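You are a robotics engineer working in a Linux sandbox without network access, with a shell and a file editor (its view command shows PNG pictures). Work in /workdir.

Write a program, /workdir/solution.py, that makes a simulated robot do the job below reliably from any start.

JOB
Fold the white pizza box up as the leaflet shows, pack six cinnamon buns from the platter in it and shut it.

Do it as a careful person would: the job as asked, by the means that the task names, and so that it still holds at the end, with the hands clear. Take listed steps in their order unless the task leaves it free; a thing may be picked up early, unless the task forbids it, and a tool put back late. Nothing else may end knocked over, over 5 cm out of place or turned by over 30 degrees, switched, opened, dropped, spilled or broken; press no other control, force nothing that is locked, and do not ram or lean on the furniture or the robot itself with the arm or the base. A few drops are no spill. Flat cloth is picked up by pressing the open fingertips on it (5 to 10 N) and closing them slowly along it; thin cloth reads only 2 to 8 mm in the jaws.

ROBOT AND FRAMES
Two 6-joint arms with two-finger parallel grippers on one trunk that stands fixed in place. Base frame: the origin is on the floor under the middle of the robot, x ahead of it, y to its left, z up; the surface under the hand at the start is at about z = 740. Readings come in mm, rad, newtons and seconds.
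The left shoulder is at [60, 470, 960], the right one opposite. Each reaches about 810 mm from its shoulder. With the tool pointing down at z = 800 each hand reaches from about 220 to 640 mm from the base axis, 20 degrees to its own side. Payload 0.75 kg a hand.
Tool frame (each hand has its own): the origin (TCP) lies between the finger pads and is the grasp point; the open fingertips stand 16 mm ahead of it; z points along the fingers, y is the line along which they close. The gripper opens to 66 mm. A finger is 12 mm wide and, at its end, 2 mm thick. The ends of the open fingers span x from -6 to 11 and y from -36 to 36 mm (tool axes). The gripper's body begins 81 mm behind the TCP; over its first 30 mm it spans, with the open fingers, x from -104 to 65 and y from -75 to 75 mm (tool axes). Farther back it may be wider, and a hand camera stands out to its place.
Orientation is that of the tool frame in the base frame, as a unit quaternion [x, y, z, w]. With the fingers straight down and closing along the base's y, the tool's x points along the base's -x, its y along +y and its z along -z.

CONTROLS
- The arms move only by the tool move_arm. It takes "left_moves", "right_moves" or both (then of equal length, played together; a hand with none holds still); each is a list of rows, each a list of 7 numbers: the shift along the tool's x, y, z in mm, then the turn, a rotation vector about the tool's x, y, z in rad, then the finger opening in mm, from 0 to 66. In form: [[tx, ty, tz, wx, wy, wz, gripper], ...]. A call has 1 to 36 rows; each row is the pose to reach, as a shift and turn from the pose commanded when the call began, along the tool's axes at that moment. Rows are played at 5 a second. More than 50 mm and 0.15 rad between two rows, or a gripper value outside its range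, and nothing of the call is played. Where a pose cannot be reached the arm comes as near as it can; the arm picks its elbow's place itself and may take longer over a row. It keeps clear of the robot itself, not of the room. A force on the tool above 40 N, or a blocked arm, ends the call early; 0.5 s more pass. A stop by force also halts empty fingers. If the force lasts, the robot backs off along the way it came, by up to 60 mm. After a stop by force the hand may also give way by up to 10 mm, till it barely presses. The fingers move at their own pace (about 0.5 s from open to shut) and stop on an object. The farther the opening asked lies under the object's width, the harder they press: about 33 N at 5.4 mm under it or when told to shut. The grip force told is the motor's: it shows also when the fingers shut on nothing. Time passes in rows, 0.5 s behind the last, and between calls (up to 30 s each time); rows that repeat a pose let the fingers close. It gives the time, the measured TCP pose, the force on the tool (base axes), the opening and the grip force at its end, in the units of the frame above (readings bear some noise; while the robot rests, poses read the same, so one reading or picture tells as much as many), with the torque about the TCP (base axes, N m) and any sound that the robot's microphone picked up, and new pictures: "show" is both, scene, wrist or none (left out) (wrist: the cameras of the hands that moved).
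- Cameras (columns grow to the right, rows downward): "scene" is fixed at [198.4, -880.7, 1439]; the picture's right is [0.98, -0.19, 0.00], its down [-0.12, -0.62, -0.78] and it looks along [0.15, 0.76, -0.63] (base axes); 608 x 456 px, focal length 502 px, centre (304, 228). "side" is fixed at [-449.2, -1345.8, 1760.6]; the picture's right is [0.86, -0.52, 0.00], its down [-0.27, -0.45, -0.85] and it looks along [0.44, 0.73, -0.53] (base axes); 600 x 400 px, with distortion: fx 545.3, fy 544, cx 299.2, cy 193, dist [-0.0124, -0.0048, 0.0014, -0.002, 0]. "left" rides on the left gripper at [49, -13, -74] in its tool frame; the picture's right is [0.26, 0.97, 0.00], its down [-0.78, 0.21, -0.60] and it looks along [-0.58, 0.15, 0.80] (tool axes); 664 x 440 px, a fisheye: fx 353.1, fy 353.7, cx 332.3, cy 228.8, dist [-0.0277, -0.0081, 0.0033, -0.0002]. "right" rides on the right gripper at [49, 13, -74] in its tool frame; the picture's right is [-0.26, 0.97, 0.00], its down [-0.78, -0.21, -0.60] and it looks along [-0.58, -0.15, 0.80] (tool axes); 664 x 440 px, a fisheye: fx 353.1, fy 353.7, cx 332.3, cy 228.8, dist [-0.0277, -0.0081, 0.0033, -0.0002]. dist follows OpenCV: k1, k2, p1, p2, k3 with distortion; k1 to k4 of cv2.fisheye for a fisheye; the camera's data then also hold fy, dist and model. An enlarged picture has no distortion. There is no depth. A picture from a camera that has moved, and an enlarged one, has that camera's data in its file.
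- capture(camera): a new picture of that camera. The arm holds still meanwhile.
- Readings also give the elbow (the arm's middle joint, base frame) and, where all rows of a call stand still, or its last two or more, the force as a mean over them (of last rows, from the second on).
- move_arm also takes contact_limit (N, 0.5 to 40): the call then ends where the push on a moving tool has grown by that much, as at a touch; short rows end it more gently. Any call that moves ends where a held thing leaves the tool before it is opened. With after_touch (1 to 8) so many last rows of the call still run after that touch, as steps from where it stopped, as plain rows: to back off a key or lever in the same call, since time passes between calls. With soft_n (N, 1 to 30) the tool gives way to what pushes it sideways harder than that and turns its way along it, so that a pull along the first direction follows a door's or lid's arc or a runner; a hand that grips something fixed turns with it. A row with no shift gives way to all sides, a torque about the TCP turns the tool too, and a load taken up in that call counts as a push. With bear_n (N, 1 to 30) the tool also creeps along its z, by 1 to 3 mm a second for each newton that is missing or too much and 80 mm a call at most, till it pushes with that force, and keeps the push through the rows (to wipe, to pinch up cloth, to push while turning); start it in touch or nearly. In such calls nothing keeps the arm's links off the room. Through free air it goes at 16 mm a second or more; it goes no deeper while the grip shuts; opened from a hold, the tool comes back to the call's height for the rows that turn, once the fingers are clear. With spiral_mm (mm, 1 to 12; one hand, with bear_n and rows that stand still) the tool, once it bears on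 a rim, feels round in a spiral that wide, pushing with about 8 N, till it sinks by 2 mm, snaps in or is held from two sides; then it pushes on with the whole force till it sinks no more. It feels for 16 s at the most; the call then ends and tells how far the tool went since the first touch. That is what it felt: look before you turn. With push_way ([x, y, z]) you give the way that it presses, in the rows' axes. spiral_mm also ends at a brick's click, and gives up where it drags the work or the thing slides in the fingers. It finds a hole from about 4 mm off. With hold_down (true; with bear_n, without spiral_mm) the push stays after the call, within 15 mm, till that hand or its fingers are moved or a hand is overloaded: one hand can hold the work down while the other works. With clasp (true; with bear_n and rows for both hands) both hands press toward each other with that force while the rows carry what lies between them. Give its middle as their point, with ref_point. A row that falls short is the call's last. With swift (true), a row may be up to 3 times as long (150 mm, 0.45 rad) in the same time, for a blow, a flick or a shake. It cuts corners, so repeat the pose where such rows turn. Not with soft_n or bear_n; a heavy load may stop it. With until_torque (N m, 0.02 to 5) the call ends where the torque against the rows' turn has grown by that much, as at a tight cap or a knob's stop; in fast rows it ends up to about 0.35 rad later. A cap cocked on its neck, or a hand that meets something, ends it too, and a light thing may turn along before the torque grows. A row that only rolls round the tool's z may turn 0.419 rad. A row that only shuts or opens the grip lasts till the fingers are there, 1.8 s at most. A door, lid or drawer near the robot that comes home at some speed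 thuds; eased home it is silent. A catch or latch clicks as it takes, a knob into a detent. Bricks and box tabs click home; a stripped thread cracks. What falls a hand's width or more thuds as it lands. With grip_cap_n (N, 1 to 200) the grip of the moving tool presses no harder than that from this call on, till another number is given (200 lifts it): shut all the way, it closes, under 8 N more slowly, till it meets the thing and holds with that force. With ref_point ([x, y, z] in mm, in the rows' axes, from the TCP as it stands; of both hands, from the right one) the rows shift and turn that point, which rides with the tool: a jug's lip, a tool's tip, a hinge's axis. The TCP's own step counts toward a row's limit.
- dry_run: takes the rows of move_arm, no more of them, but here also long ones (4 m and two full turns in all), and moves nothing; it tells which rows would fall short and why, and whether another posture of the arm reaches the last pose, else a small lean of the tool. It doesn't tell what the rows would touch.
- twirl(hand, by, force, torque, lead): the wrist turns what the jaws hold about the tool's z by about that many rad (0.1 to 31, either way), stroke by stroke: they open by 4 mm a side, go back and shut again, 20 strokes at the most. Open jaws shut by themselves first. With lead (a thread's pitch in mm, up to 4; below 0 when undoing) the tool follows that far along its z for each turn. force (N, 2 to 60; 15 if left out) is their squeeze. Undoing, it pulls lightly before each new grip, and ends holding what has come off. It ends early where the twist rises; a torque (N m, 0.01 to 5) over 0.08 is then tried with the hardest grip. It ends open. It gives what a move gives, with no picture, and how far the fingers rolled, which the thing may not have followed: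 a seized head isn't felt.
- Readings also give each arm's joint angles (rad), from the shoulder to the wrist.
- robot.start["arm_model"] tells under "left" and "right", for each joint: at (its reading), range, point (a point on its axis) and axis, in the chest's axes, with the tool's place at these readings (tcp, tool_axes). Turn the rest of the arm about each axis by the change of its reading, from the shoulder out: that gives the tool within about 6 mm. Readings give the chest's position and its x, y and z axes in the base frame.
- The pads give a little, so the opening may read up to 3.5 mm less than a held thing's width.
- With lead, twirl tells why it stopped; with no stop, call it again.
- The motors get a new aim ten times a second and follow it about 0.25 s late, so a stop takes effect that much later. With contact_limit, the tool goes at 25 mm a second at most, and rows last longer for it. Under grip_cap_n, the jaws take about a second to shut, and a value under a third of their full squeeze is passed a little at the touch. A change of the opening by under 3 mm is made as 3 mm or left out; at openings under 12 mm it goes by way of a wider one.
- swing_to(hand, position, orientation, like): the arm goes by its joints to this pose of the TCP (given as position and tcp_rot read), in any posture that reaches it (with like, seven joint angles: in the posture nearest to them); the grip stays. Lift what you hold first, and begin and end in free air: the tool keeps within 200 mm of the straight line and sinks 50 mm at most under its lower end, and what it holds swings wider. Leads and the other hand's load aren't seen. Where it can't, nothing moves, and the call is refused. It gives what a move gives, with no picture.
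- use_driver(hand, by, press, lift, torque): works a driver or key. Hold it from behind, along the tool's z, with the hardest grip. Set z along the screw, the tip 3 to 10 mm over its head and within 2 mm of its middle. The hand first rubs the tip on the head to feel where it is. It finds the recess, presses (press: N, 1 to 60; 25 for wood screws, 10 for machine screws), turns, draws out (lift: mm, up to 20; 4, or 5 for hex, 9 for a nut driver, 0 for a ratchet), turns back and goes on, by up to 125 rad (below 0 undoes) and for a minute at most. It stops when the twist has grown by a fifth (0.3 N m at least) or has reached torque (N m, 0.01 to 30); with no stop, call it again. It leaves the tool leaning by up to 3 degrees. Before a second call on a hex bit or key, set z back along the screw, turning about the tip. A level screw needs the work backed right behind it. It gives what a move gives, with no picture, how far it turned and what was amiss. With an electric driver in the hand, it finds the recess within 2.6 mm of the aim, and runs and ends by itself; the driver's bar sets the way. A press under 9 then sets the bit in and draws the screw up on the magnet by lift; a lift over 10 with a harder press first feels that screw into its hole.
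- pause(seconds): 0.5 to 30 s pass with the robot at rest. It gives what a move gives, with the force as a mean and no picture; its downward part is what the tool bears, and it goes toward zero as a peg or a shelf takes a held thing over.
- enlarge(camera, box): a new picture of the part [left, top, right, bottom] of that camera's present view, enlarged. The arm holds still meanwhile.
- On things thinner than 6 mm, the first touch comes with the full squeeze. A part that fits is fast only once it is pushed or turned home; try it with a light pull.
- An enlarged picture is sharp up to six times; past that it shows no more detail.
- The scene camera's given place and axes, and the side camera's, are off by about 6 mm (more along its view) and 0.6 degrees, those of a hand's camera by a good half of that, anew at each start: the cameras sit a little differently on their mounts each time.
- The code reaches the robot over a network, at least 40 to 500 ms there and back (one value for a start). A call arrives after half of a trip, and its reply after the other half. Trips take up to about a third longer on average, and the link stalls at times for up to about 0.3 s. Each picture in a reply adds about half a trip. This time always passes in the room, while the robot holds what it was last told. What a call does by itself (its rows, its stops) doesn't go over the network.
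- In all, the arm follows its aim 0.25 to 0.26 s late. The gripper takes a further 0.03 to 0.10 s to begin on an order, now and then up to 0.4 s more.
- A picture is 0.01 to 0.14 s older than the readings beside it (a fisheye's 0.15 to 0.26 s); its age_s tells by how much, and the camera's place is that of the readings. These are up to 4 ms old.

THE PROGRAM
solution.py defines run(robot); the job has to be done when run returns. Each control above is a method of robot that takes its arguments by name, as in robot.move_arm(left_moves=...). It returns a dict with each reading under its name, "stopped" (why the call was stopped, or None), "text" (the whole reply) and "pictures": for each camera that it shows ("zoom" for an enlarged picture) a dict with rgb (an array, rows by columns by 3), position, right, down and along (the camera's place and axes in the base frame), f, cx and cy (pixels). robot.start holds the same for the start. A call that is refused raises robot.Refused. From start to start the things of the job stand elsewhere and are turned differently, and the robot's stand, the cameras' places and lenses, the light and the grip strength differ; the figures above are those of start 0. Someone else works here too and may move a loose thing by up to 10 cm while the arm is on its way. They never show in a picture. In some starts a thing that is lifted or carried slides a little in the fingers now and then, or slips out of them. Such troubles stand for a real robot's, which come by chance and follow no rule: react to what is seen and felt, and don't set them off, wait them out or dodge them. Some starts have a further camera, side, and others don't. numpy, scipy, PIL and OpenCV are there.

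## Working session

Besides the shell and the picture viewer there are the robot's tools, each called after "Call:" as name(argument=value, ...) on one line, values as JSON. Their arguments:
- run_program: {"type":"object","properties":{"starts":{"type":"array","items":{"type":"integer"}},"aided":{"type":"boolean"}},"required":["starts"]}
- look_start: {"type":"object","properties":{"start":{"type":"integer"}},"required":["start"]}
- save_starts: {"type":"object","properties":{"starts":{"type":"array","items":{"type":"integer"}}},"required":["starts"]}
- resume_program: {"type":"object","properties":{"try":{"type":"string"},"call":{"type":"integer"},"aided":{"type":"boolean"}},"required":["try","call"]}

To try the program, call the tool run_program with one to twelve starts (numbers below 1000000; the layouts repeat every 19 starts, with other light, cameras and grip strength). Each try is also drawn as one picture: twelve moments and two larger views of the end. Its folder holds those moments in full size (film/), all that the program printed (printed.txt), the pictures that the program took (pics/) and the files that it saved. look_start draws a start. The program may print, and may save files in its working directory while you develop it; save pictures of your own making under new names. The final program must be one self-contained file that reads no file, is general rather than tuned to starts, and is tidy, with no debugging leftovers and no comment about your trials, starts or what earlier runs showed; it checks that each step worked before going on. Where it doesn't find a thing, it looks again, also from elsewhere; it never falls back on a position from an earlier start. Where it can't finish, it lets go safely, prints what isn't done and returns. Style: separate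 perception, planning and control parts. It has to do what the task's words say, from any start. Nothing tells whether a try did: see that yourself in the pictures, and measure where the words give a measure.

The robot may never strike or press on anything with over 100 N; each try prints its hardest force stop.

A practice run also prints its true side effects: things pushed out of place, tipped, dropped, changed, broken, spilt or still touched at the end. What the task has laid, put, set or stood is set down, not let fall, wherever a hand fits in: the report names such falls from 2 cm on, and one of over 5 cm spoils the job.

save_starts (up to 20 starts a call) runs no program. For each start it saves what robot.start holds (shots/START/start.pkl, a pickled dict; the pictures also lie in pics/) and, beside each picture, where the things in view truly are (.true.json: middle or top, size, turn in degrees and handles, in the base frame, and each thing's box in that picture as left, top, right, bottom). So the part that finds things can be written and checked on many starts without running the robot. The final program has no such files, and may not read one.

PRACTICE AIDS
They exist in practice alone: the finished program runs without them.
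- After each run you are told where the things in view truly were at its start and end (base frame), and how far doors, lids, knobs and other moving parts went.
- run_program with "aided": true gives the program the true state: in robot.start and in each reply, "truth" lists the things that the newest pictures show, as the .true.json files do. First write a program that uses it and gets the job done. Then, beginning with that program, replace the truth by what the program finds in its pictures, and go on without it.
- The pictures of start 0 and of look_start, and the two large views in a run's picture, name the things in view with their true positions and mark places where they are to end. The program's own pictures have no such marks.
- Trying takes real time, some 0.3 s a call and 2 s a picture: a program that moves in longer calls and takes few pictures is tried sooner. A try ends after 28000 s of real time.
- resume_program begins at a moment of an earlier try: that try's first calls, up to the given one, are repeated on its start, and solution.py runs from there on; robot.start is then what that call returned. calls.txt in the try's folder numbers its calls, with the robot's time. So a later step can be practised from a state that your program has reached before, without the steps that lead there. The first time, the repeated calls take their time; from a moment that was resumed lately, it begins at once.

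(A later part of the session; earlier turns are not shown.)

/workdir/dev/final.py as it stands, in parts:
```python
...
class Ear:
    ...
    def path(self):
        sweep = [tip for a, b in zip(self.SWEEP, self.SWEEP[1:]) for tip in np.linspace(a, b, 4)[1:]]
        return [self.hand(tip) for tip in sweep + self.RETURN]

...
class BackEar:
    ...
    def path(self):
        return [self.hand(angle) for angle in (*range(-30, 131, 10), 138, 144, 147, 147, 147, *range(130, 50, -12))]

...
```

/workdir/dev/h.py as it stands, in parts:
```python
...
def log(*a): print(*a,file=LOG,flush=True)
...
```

```bash
cd /workdir; cut -c1-125 runs/045_start12/log.txt | sed -E 's/ t[0-9]+ / /; s/\[[-0-9 t]+\]//' | tail -22; cut -c1-135 runs/046_start12/log.txt | sed -E 's/ t[0-9]+ / /; s/\[[-0-9 t]+\]//' | head -13
```

```text
ridge (64,81) (86,42) l e-1,-2,1 F1,1,4 g 44.8 0.5  fw 93 iw 76 lfe 103 ls 76 rfe 102 rs 75
ridge (70,71) (86,41) l e-1,-2,1 F2,2,4 g 34.2 0.9  fw 94 iw 76 lfe 104 ls 76 rfe 103 rs 75
ridge (73,66) (87,41) l e-1,-1,1 F-1,5,-7 g 28.4 1.0  fw 92 iw 76 lfe 99 ls 75 rfe 100 rs 75
p8 (72,65) (87,40) l e-1,-0,1 F-5,14,12 g 29.4 3.3  fw 93 iw 75 lfe 100 ls 76 rfe 101 rs 75 wt 2
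p20 (72,64) (87,38) l e-1,-1,-0 F-4,15,23 g 30.6 7.8  fw 93 iw 75 lfe 101 ls 76 rfe 102 rs 76 wt 5
wait (71,62) (87,36) l e-1,-1,-2 F-1,11,20 g 30.8 8.1  fw 93 iw 84 lfe 104 ls 78 rfe 104 rs 78 wt 5
   zoom  fw 93 iw 84 lfe 104 ls 78 rfe 104 rs 78 wt 5
CKPT ridge call 484 real 28  fw 93 iw 85 lfe 104 ls 78 rfe 104 rs 78 wt 5
== square2
R up r e-0,1,0 F0,-1,-8 g 9.4 0.0  fw 93 iw 85 lfe 104 ls 78 rfe 104 rs 78 wt 5
margin 19.181400299072266
at r e0,-0,-0 F3,1,4 g 55.8 0.1  fw 93 iw 86 lfe 104 ls 79 rfe 104 wt 5
grip r e-0,-2,-2 F1,-2,3 g 2.8 13.9  fw 91 iw 90 lfe 107 ls 87 rfe 102 wt 5
open r e0,-3,-2 F0,-1,-0 g 43.8 0.0  fw 91 iw 92 lfe 106 ls 87 rfe 101 wt 5
margin -27.748784437851555
at r e0,-2,32 F1,1,4 g 56.0 0.2  fw 89 iw 117 lfe 89 rbe -3 rfe 89 rs 84 wt 7
grip r e-2,-2,31 F-2,-0,3 g 2.0 14.8  fw 88 iw 119 lfe 89 rbe -3 rfe 90 rs 92 wt 7
open r e-2,-2,31 F0,-0,3 g 44.4 0.1  fw 88 iw 119 lfe 89 rbe -3 rfe 89 rs 85 wt 7
hold r e1,1,1 F-5,-2,20 g 7.6 0.0  fw 88 iw 120 lfe 89 ls 85 rfe 89 rs 85 wt 6
(71,62) (87,36) l e-1,-1,-2 F-1,11,20 g 30.8 8.1  fw 93 iw 84 lfe 104 ls 78 rfe 104 rs 78 wt 5
   zoom  fw 88 iw 120 lfe 89 ls 85 rfe 89 rs 85 wt 6
CKPT square2 call 504 real 50  fw 88 iw 120 lfe 89 ls 85 rfe 89 rs 85 wt 6
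== rolling2
ease (71,54) (86,29) l e-3,-0,-7 F2,2,2 g 29.6 4.7  fw 88 iw 120 lfe 89 ls 85 rfe 89 rs 85 wt 4
roll (62,53) (85,36) l e-4,-2,1 F8,-12,-5 g 29.2 2.5  fw 90 iw 112 lfe 90 ls 85 rfe 90 rs 85 wt 4
roll (58,46) (86,35) l e1,-1,1 F-0,2,5 g 29.6 1.2  fw 90 iw 122 lfe 90 ls 84 rfe 90 rs 84 wt 4
roll (58,41) (85,34) l e2,-1,2 F2,-7,9 g 27.6 4.4  fw 90 iw 125 lfe 90 ls 85 rfe 90 rs 85 wt 10
  . 514 l F4,-6,-0 g 27.6 4.5 stopped in row 1 (left hand): the held thing left the tool; the commanded pose is now the measured o
  . 516 l F-2,6,0 g 25.6 5.2 stopped in row 2 (left hand): the held thing left the tool; the commanded pose is now the measured o 
roll (61,39) (86,33) l e2,-1,3 F6,-12,4 g 25.4 4.9  fw 90 iw 129 lfe 90 ls 86 rfe 90 rs 86 wt 12
roll (63,37) (85,33) l e2,-2,6 F5,-8,10 g 22.4 7.4  fw 90 iw 129 lfe 90 ls 86 rfe 90 rs 86 wt 18
roll (68,35) (86,32) l e-0,-2,7 F-1,2,16 g 17.6 8.8  fw 90 iw 126 lfe 90 ls 87 rfe 90 rs 87 wt 32
roll (74,28) (85,27) l e-0,-2,2 F4,-11,12 g 10.8 8.1  fw 90 iw 122 lfe 90 ls 88 rfe 90 rs 88 wt 54
   zoom  fw 90 iw 121 lfe 90 ls 88 rfe 90 rs 88 wt 55
squeeze l e-2,-1,-1 F-1,6,9 g 8.8 22.9  fw 90 iw 121 lfe 90 ls 88 rfe 90 rs 88 wt 58
```

```bash
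cd /workdir; grep -h "R up\|rezero r" runs/04[7-9]*/log.txt runs/05[0-2]*/log.txt | cut -c1-70 | head; grep -h "stopped" runs/05[0-7]*/log.txt | cut -c1-140 | head -8; grep -rh "commanded pose" runs/*/printed.txt runs/*/log.txt | cut -c1-330 | sort -u | awk 'length>200' | head -3
```

```text
R up r t986 e0,0,0 F-0,1,-6 g 9.2 0.0 [318 -172 745 2 t2] bw -2 fw 90 
R up r t990 e0,0,0 F-2,0,-7 g 9.2 0.1 [320 -174 746 1 t1] fw 90 iw 120
R up r t998 e0,0,0 F-1,-0,-7 g 9.2 0.2 [309 -169 741 1 t0] fw 90 iw 12
  . 522 r t967 F-2,-1,-1 g 0.0 25.9 stopped in row 4 (left hand): the held thing left the tool; the commanded pose is now the measured o  [3
  . 567 r t1034 F-1,-2,3 g 0.0 26.4 stopped in row 3 (right hand): the force on the tool passed its limit at 40 N (the readings are from  [3
final.Stopped: stopped in row 3 (right hand): the force on the tool passed its limit at 40 N (the readings are from after the stop); the com
  . 514 l t958 F4,-6,-0 g 27.6 4.5 stopped in row 1 (left hand): the held thing left the tool; the commanded pose is now the measured o  [321 -173 741 1 t0] fw 90 iw 129 lfe 90 ls 86 rfe 90 rs 86 wt 10
  . 522 r t967 F-2,-1,-1 g 0.0 25.9 stopped in row 4 (left hand): the held thing left the tool; the commanded pose is now the measured o  [307 -164 779 1 t26] fw 90 iw 119 lfe 90 ls 88 rfe 90 rs 88 wt 37
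 r t248 e-79,66,-63 F10,9,-0 h5.7,19.7 g 64.8 0.0 stopped in row 7 (right hand): the force on the tool passed its limit at 50 N (the readings are from after the stop); the commanded pose is now the measured one  [522 -216 742 -14 t0] | rs 35 | rbe -1
```

```bash
cd /workdir; cat > solution.py <<'EOF'
import sys; sys.path.insert(0,'/workdir/dev')
from y import *
def run(robot):
    def p(tag,r): log(tag,r['left_position'],r['right_position'],r['stopped'],[l[:160] for l in r['text'].split('\n') if 'reach' in l])
    p('start',robot.start)
    p('both',robot.move_arm(left_moves=[[-40,0,20,0,0,0,66]]*3,right_moves=[[-40,-30,20,0,0,0,66]]*3))
    for k in range(3):
        p('L stop',robot.move_arm(left_moves=[[-5*i,5*i*(-1)**k,0,0,0,0,66] for i in range(1,9)],contact_limit=0.5)); p('pause',robot.pause(seconds=1))
    p('R zero',robot.move_arm(right_moves=[[0,0,0,0,0,0,66]]*3))
    r=robot.move_arm(right_moves=[[-40*i,0,0,0,0,0,66] for i in range(1,12)]+[[-400,0,0,0,0,0,66]]); p('far',r); log([k for k in r if 'right' not in k[:6] and 'left' not in k[:5]],[k for k in r if 'reach' in k])
    p('R zero',robot.move_arm(right_moves=[[0,0,0,0,0,0,66]]*3))
    p('R back40',robot.move_arm(right_moves=[[40,0,0,0,0,0,66]]*3))
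EOF
```

```text
(no output)
```

Call:
run_program(starts=[12], aided=true)

```text
start 12: the program crashed; ended at 0 s after 1 calls; force stops 0; side effects: none; picture: runs/072_start12/film.png
truly, at the start (base frame, mm): white pizza box middle [437.0, -230.0, 741.0], turned -178.0 degrees; cinnamon bun middle [392.0, 38.0, 762.0], turned 165.0 degrees; white pizza box inside top [437.0, -231.0, 743.0], turned -178.0 degrees; cinnamon bun middle [561.0, 63.0, 762.0], turned 73.0 degrees; cinnamon bun middle [477.0, 50.0, 762.0], turned -61.0 degrees; cinnamon bun middle [548.0, 146.0, 762.0], turned 6.0 degrees; cinnamon bun middle [380.0, 121.0, 762.0], turned 98.0 degrees; cinnamon bun middle [464.0, 133.0, 762.0], turned -128.0 degrees; white pizza box right front ear middle [305.0, -122.0, 741.0], turned to -0.0 degrees (shut 90.0, open 0.0); white pizza box right side middle [309.0, -234.0, 741.0], turned to 0.0 degrees (shut 90.0, open 0.0); white pizza box front wall middle [433.0, -116.0, 741.0], turned to -0.0 degrees (shut 90.0, open 0.0); white pizza box wall top middle [432.0, -86.0, 741.0], turned to -0.0 degrees (shut 90.0, open 0.0); white pizza box inner wall middle [431.0, -57.0, 741.0], turned to -0.0 degrees (shut 90.0, open 0.0); white pizza box right back ear middle [314.0, -347.0, 741.0], turned to 0.0 degrees (shut 90.0, open 0.0); white pizza box back wall middle [441.0, -343.0, 741.0], turned to -0.0 degrees (shut 90.0, open 0.0); platter middle [470.0, 92.0, 745.0], turned -82.0 degrees
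truly, at the end (base frame, mm): white pizza box middle [437.0, -230.0, 741.0], turned -178.0 degrees; cinnamon bun middle [392.0, 38.0, 762.0], turned 165.0 degrees; white pizza box inside top [437.0, -231.0, 743.0], turned -178.0 degrees; cinnamon bun middle [561.0, 63.0, 762.0], turned 73.0 degrees; cinnamon bun middle [477.0, 50.0, 762.0], turned -61.0 degrees; cinnamon bun middle [548.0, 146.0, 762.0], turned 6.0 degrees; cinnamon bun middle [380.0, 121.0, 762.0], turned 98.0 degrees; cinnamon bun middle [464.0, 133.0, 762.0], turned -128.0 degrees; white pizza box right front ear middle [305.0, -122.0, 741.0], turned to -0.0 degrees (shut 90.0, open 0.0); white pizza box right side middle [309.0, -234.0, 741.0], turned to 0.0 degrees (shut 90.0, open 0.0); white pizza box front wall middle [433.0, -116.0, 741.0], turned to -0.0 degrees (shut 90.0, open 0.0); white pizza box wall top middle [432.0, -86.0, 741.0], turned to -0.0 degrees (shut 90.0, open 0.0); white pizza box inner wall middle [431.0, -57.0, 741.0], turned to -0.0 degrees (shut 90.0, open 0.0); white pizza box right back ear middle [314.0, -347.0, 741.0], turned to 0.0 degrees (shut 90.0, open 0.0); white pizza box back wall middle [441.0, -343.0, 741.0], turned to -0.0 degrees (shut 90.0, open 0.0); platter middle [470.0, 92.0, 745.0], turned -82.0 degrees
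truly, parts that move: white pizza box right front ear turns from 90 (shut) to 0 (open) degrees: -0 at the start, -0 to -0 on the way, -0 at the end; white pizza box right side turns from 90 (shut) to 0 (open) degrees: 0 at the start, 0 to 0 on the way, 0 at the end; white pizza box front wall turns from 90 (shut) to 0 (open) degrees: -0 at the start, -0 to -0 on the way, -0 at the end; white pizza box wall top turns from 90 (shut) to 0 (open) degrees: -0 at the start, -0 to -0 on the way, -0 at the end; white pizza box inner wall turns from 90 (shut) to 0 (open) degrees: -0 at the start, -0 to -0 on the way, -0 at the end; white pizza box right back ear turns from 90 (shut) to 0 (open) degrees: 0 at the start, 0 to 0 on the way, 0 at the end; white pizza box back wall turns from 90 (shut) to 0 (open) degrees: -0 at the start, -0 to -0 on the way, -0 at the end
Traceback (most recent call last):
  File "solution.py", line 6, in run
    p('both',robot.move_arm(left_moves=[[-40,0,20,0,0,0,66]]*3,right_moves=[[-40,-30,20,0,0,0,66]]*3))
             ~~~~~~~~~~~~~~^^^^^^^^^^^^^^^^^^^^^^^^^^^^^^^^^^^^^^^^^^^^^^^^^^^^^^^^^^^^^^^^^^^^^^^^^^
Refused: row 1 steps farther than a row can; nothing moved
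```

```bash
cd /workdir; d=$(ls -d runs/* | tail -1); cut -c1-330 $d/log.txt
```

```text
start [276.9, 85.2, 1066.7] [317.3, -154.2, 1037.7] None []
```

```bash
cd /workdir; sed -i 's/\[\[-40,-30,20,0,0,0,66\]\]/[[-30,-30,20,0,0,0,66]]/' solution.py
```

```text
(no output)
```

Call:
run_program(starts=[12], aided=true)

```text
start 12: the program ran to its end; ended at 17 s after 11 calls; force stops 0; side effects: none; picture: runs/073_start12/film.png
truly, at the start (base frame, mm): white pizza box middle [437.0, -230.0, 741.0], turned -178.0 degrees; cinnamon bun middle [392.0, 38.0, 762.0], turned 165.0 degrees; white pizza box inside top [437.0, -231.0, 743.0], turned -178.0 degrees; cinnamon bun middle [561.0, 63.0, 762.0], turned 73.0 degrees; cinnamon bun middle [477.0, 50.0, 762.0], turned -61.0 degrees; cinnamon bun middle [548.0, 146.0, 762.0], turned 6.0 degrees; cinnamon bun middle [380.0, 121.0, 762.0], turned 98.0 degrees; cinnamon bun middle [464.0, 133.0, 762.0], turned -128.0 degrees; white pizza box right front ear middle [305.0, -122.0, 741.0], turned to -0.0 degrees (shut 90.0, open 0.0); white pizza box right side middle [309.0, -234.0, 741.0], turned to 0.0 degrees (shut 90.0, open 0.0); white pizza box front wall middle [433.0, -116.0, 741.0], turned to -0.0 degrees (shut 90.0, open 0.0); white pizza box wall top middle [432.0, -86.0, 741.0], turned to -0.0 degrees (shut 90.0, open 0.0); white pizza box inner wall middle [431.0, -57.0, 741.0], turned to -0.0 degrees (shut 90.0, open 0.0); white pizza box right back ear middle [314.0, -347.0, 741.0], turned to 0.0 degrees (shut 90.0, open 0.0); white pizza box back wall middle [441.0, -343.0, 741.0], turned to -0.0 degrees (shut 90.0, open 0.0); platter middle [470.0, 92.0, 745.0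], turned -82.0 degrees
truly, at the end (base frame, mm): white pizza box middle [437.0, -230.0, 741.0], turned -178.0 degrees; cinnamon bun middle [392.0, 38.0, 762.0], turned 165.0 degrees; white pizza box inside top [437.0, -231.0, 743.0], turned -178.0 degrees; cinnamon bun middle [561.0, 63.0, 762.0], turned 73.0 degrees; cinnamon bun middle [477.0, 50.0, 762.0], turned -61.0 degrees; cinnamon bun middle [548.0, 146.0, 762.0], turned 6.0 degrees; cinnamon bun middle [380.0, 121.0, 762.0], turned 98.0 degrees; cinnamon bun middle [464.0, 133.0, 762.0], turned -128.0 degrees; white pizza box front wall middle [433.0, -116.0, 741.0], turned to -0.0 degrees (shut 90.0, open 0.0); white pizza box left side middle [565.0, -225.0, 741.0], turned to 0.0 degrees (shut 90.0, open 0.0); white pizza box left front ear middle [561.0, -112.0, 741.0], turned to -0.0 degrees (shut 90.0, open 0.0); white pizza box wall top middle [432.0, -86.0, 741.0], turned to -0.0 degrees (shut 90.0, open 0.0); white pizza box inner wall middle [431.0, -57.0, 741.0], turned to -0.0 degrees (shut 90.0, open 0.0); white pizza box back wall middle [441.0, -343.0, 741.0], turned to -0.0 degrees (shut 90.0, open 0.0); white pizza box left back ear middle [569.0, -337.0, 741.0], turned to 0.0 degrees (shut 90.0, open 0.0); white pizza box right side middle [309.0, -234.0, 741.0], turned to 0.0 degrees (shut 90.0, open 0.0)
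truly, parts that move: white pizza box right front ear turns from 90 (shut) to 0 (open) degrees: -0 at the start, -0 to -0 on the way, -0 at the end; white pizza box right side turns from 90 (shut) to 0 (open) degrees: 0 at the start, 0 to 0 on the way, 0 at the end; white pizza box front wall turns from 90 (shut) to 0 (open) degrees: -0 at the start, -0 to -0 on the way, -0 at the end; white pizza box wall top turns from 90 (shut) to 0 (open) degrees: -0 at the start, -0 to -0 on the way, -0 at the end; white pizza box inner wall turns from 90 (shut) to 0 (open) degrees: -0 at the start, -0 to -0 on the way, -0 at the end; white pizza box right back ear turns from 90 (shut) to 0 (open) degrees: 0 at the start, 0 to 0 on the way, 0 at the end; white pizza box back wall turns from 90 (shut) to 0 (open) degrees: -0 at the start, -0 to -0 on the way, -0 at the end; white pizza box left side turns from 90 (shut) to 0 (open) degrees: 0 at the start, 0 to 0 on the way, 0 at the end
```

```bash
cd /workdir; d=$(ls -d runs/* | tail -1); cut -c1-330 $d/log.txt
```

```text
start [276.9, 85.2, 1066.7] [317.3, -154.2, 1037.7] None []
both [315.8, 86.7, 1047.5] [348.3, -183.0, 1020.0] None []
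L stop [318.0, 87.2, 1047.5] [348.0, -183.3, 1019.9] stopped in row 2 (left hand): the force on the tool changed by as much as was asked; the commanded pose now lies on the row's line, as far along as the tool got []
pause [317.8, 87.3, 1047.6] [348.1, -183.3, 1019.9] None []
L stop [318.7, 85.9, 1044.9] [348.1, -183.3, 1019.9] stopped in row 2 (left hand): the force on the tool changed by as much as was asked; the commanded pose now lies on the row's line, as far along as the tool got []
pause [318.8, 85.8, 1044.1] [348.1, -183.3, 1020.0] None []
L stop [318.8, 86.3, 1042.9] [348.2, -183.3, 1020.0] stopped in row 2 (left hand): the force on the tool changed by as much as was asked; the commanded pose now lies on the row's line, as far along as the tool got []
pause [318.8, 86.4, 1043.0] [348.2, -183.3, 1020.0] None []
R zero [318.7, 86.4, 1043.0] [348.2, -183.3, 1020.0] None []
far [318.7, 86.4, 1043.1] [519.7, -182.0, 1018.6] None ['right hand out of reach, approached as far as the arm can: row 5 (row 5: the arm is stretched; short by 28.0 mm and 0.0 rad)']
['stopped', 'text', 't', 'chest position', 'chest axes', 'truth', 'pictures'] ['right hand out of reach, approached as far as the arm can']
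R zero [318.6, 86.5, 1043.2] [519.8, -182.0, 1018.6] None []
R back40 [318.5, 86.5, 1043.3] [482.3, -182.6, 1009.9] None []
```

```bash
cd /workdir; cat > solution.py <<'EOF'
import sys; sys.path.insert(0,'/workdir/dev')
from y import *
def run(robot):
    def p(tag,r): log(tag,r['left_position'],r['right_position'],r['right_force'],r['stopped'])
    p('R',robot.move_arm(right_moves=[[-30*i,-10*i,0,0,0,0,66] for i in (1,2,3,4,4,4)])); p('pause',robot.pause(seconds=1))
    p('L',robot.move_arm(left_moves=[[0,0,40*i,0,0,0,0] for i in range(1,8)]))
    p('L stop',robot.move_arm(left_moves=[[0,0,4*i,0,0,0,0] for i in range(1,30)])); p('pause',robot.pause(seconds=1))
    p('R zero',robot.move_arm(right_moves=[[0,0,0,0,0,0,66]]*3))
    p('R 0.1',robot.move_arm(right_moves=[[0.1,0,0,0,0,0,66]]*3))
    p('L up',robot.move_arm(left_moves=[[0,0,-20*i,0,0,0,0] for i in range(1,5)]))
EOF
```

```text
(no output)
```

Call:
run_program(starts=[12], aided=true)

```text
start 12: the program ran to its end; ended at 16 s after 8 calls; force stops 1, the hardest at 51 N; side effects: none; picture: runs/074_start12/film.png
truly, at the start (base frame, mm): white pizza box middle [437.0, -230.0, 741.0], turned -178.0 degrees; cinnamon bun middle [392.0, 38.0, 762.0], turned 165.0 degrees; white pizza box inside top [437.0, -231.0, 743.0], turned -178.0 degrees; cinnamon bun middle [561.0, 63.0, 762.0], turned 73.0 degrees; cinnamon bun middle [477.0, 50.0, 762.0], turned -61.0 degrees; cinnamon bun middle [548.0, 146.0, 762.0], turned 6.0 degrees; cinnamon bun middle [380.0, 121.0, 762.0], turned 98.0 degrees; cinnamon bun middle [464.0, 133.0, 762.0], turned -128.0 degrees; white pizza box right front ear middle [305.0, -122.0, 741.0], turned to -0.0 degrees (shut 90.0, open 0.0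); white pizza box right side middle [309.0, -234.0, 741.0], turned to 0.0 degrees (shut 90.0, open 0.0); white pizza box front wall middle [433.0, -116.0, 741.0], turned to -0.0 degrees (shut 90.0, open 0.0); white pizza box wall top middle [432.0, -86.0, 741.0], turned to -0.0 degrees (shut 90.0, open 0.0); white pizza box inner wall middle [431.0, -57.0, 741.0], turned to -0.0 degrees (shut 90.0, open 0.0); white pizza box right back ear middle [314.0, -347.0, 741.0], turned to 0.0 degrees (shut 90.0, open 0.0); white pizza box back wall middle [441.0, -343.0, 741.0], turned to -0.0 degrees (shut 90.0, open 0.0); platter middle [470.0, 92.0, 745.0], turned -82.0 degrees
truly, at the end (base frame, mm): white pizza box middle [437.0, -230.0, 741.0], turned -178.0 degrees; cinnamon bun middle [392.0, 38.0, 762.0], turned 165.0 degrees; white pizza box inside top [437.0, -231.0, 743.0], turned -178.0 degrees; cinnamon bun middle [561.0, 63.0, 762.0], turned 73.0 degrees; cinnamon bun middle [477.0, 50.0, 762.0], turned -61.0 degrees; cinnamon bun middle [548.0, 146.0, 762.0], turned 6.0 degrees; cinnamon bun middle [380.0, 121.0, 762.0], turned 98.0 degrees; cinnamon bun middle [464.0, 133.0, 762.0], turned -128.0 degrees; platter middle [470.0, 92.0, 745.0], turned -82.0 degrees; white pizza box right front ear middle [305.0, -122.0, 741.0], turned to -0.0 degrees (shut 90.0, open 0.0); white pizza box inner wall middle [431.0, -57.0, 741.0], turned to -0.0 degrees (shut 90.0, open 0.0); white pizza box wall top middle [432.0, -86.0, 741.0], turned to -0.0 degrees (shut 90.0, open 0.0); white pizza box front wall middle [433.0, -116.0, 741.0], turned to -0.0 degrees (shut 90.0, open 0.0); white pizza box left side middle [565.0, -225.0, 741.0], turned to 0.0 degrees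 (shut 90.0, open 0.0); white pizza box right side middle [309.0, -234.0, 741.0], turned to 0.0 degrees (shut 90.0, open 0.0); white pizza box back wall middle [441.0, -343.0, 741.0], turned to -0.0 degrees (shut 90.0, open 0.0)
truly, parts that move: white pizza box right front ear turns from 90 (shut) to 0 (open) degrees: -0 at the start, -0 to -0 on the way, -0 at the end; white pizza box right side turns from 90 (shut) to 0 (open) degrees: 0 at the start, 0 to 0 on the way, 0 at the end; white pizza box front wall turns from 90 (shut) to 0 (open) degrees: -0 at the start, -0 to -0 on the way, -0 at the end; white pizza box wall top turns from 90 (shut) to 0 (open) degrees: -0 at the start, -0 to -0 on the way, -0 at the end; white pizza box inner wall turns from 90 (shut) to 0 (open) degrees: -0 at the start, -0 to -0 on the way, -0 at the end; white pizza box right back ear turns from 90 (shut) to 0 (open) degrees: 0 at the start, 0 to 0 on the way, 0 at the end; white pizza box back wall turns from 90 (shut) to 0 (open) degrees: -0 at the start, -0 to -0 on the way, -0 at the end; white pizza box left side turns from 90 (shut) to 0 (open) degrees: 0 at the start, 0 to 0 on the way, 0 at the end
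```

```bash
cd /workdir; d=$(ls -d runs/* | tail -1); cut -c1-330 $d/log.txt
```

```text
R [276.7, 85.0, 1066.7] [435.0, -196.1, 1036.7] [-13.1, -8.6, -5.8] None
pause [276.7, 85.0, 1066.6] [435.2, -195.9, 1036.9] [-11.4, -7.9, -5.4] None
L [275.7, 86.3, 793.2] [435.4, -195.8, 1037.1] [-10.4, -7.6, -5.0] None
L stop [275.2, 83.5, 757.1] [435.7, -195.5, 1037.6] [2.0, 1.0, 0.7] stopped in row 16 (left hand): the force on the tool passed its limit at 51 N (the readings are from after the stop); the commanded pose is now the measured one
pause [275.1, 84.0, 757.1] [435.6, -195.4, 1037.6] [0.7, 0.6, 1.4] None
R zero [275.1, 84.1, 757.1] [435.6, -195.5, 1037.5] [1.0, 0.6, 0.1] None
R 0.1 [275.1, 84.3, 757.1] [435.6, -195.5, 1037.5] [0.7, 0.0, 0.5] None
L up [272.7, 89.1, 828.3] [435.5, -195.5, 1037.5] [0.9, 0.6, 0.2] None
```

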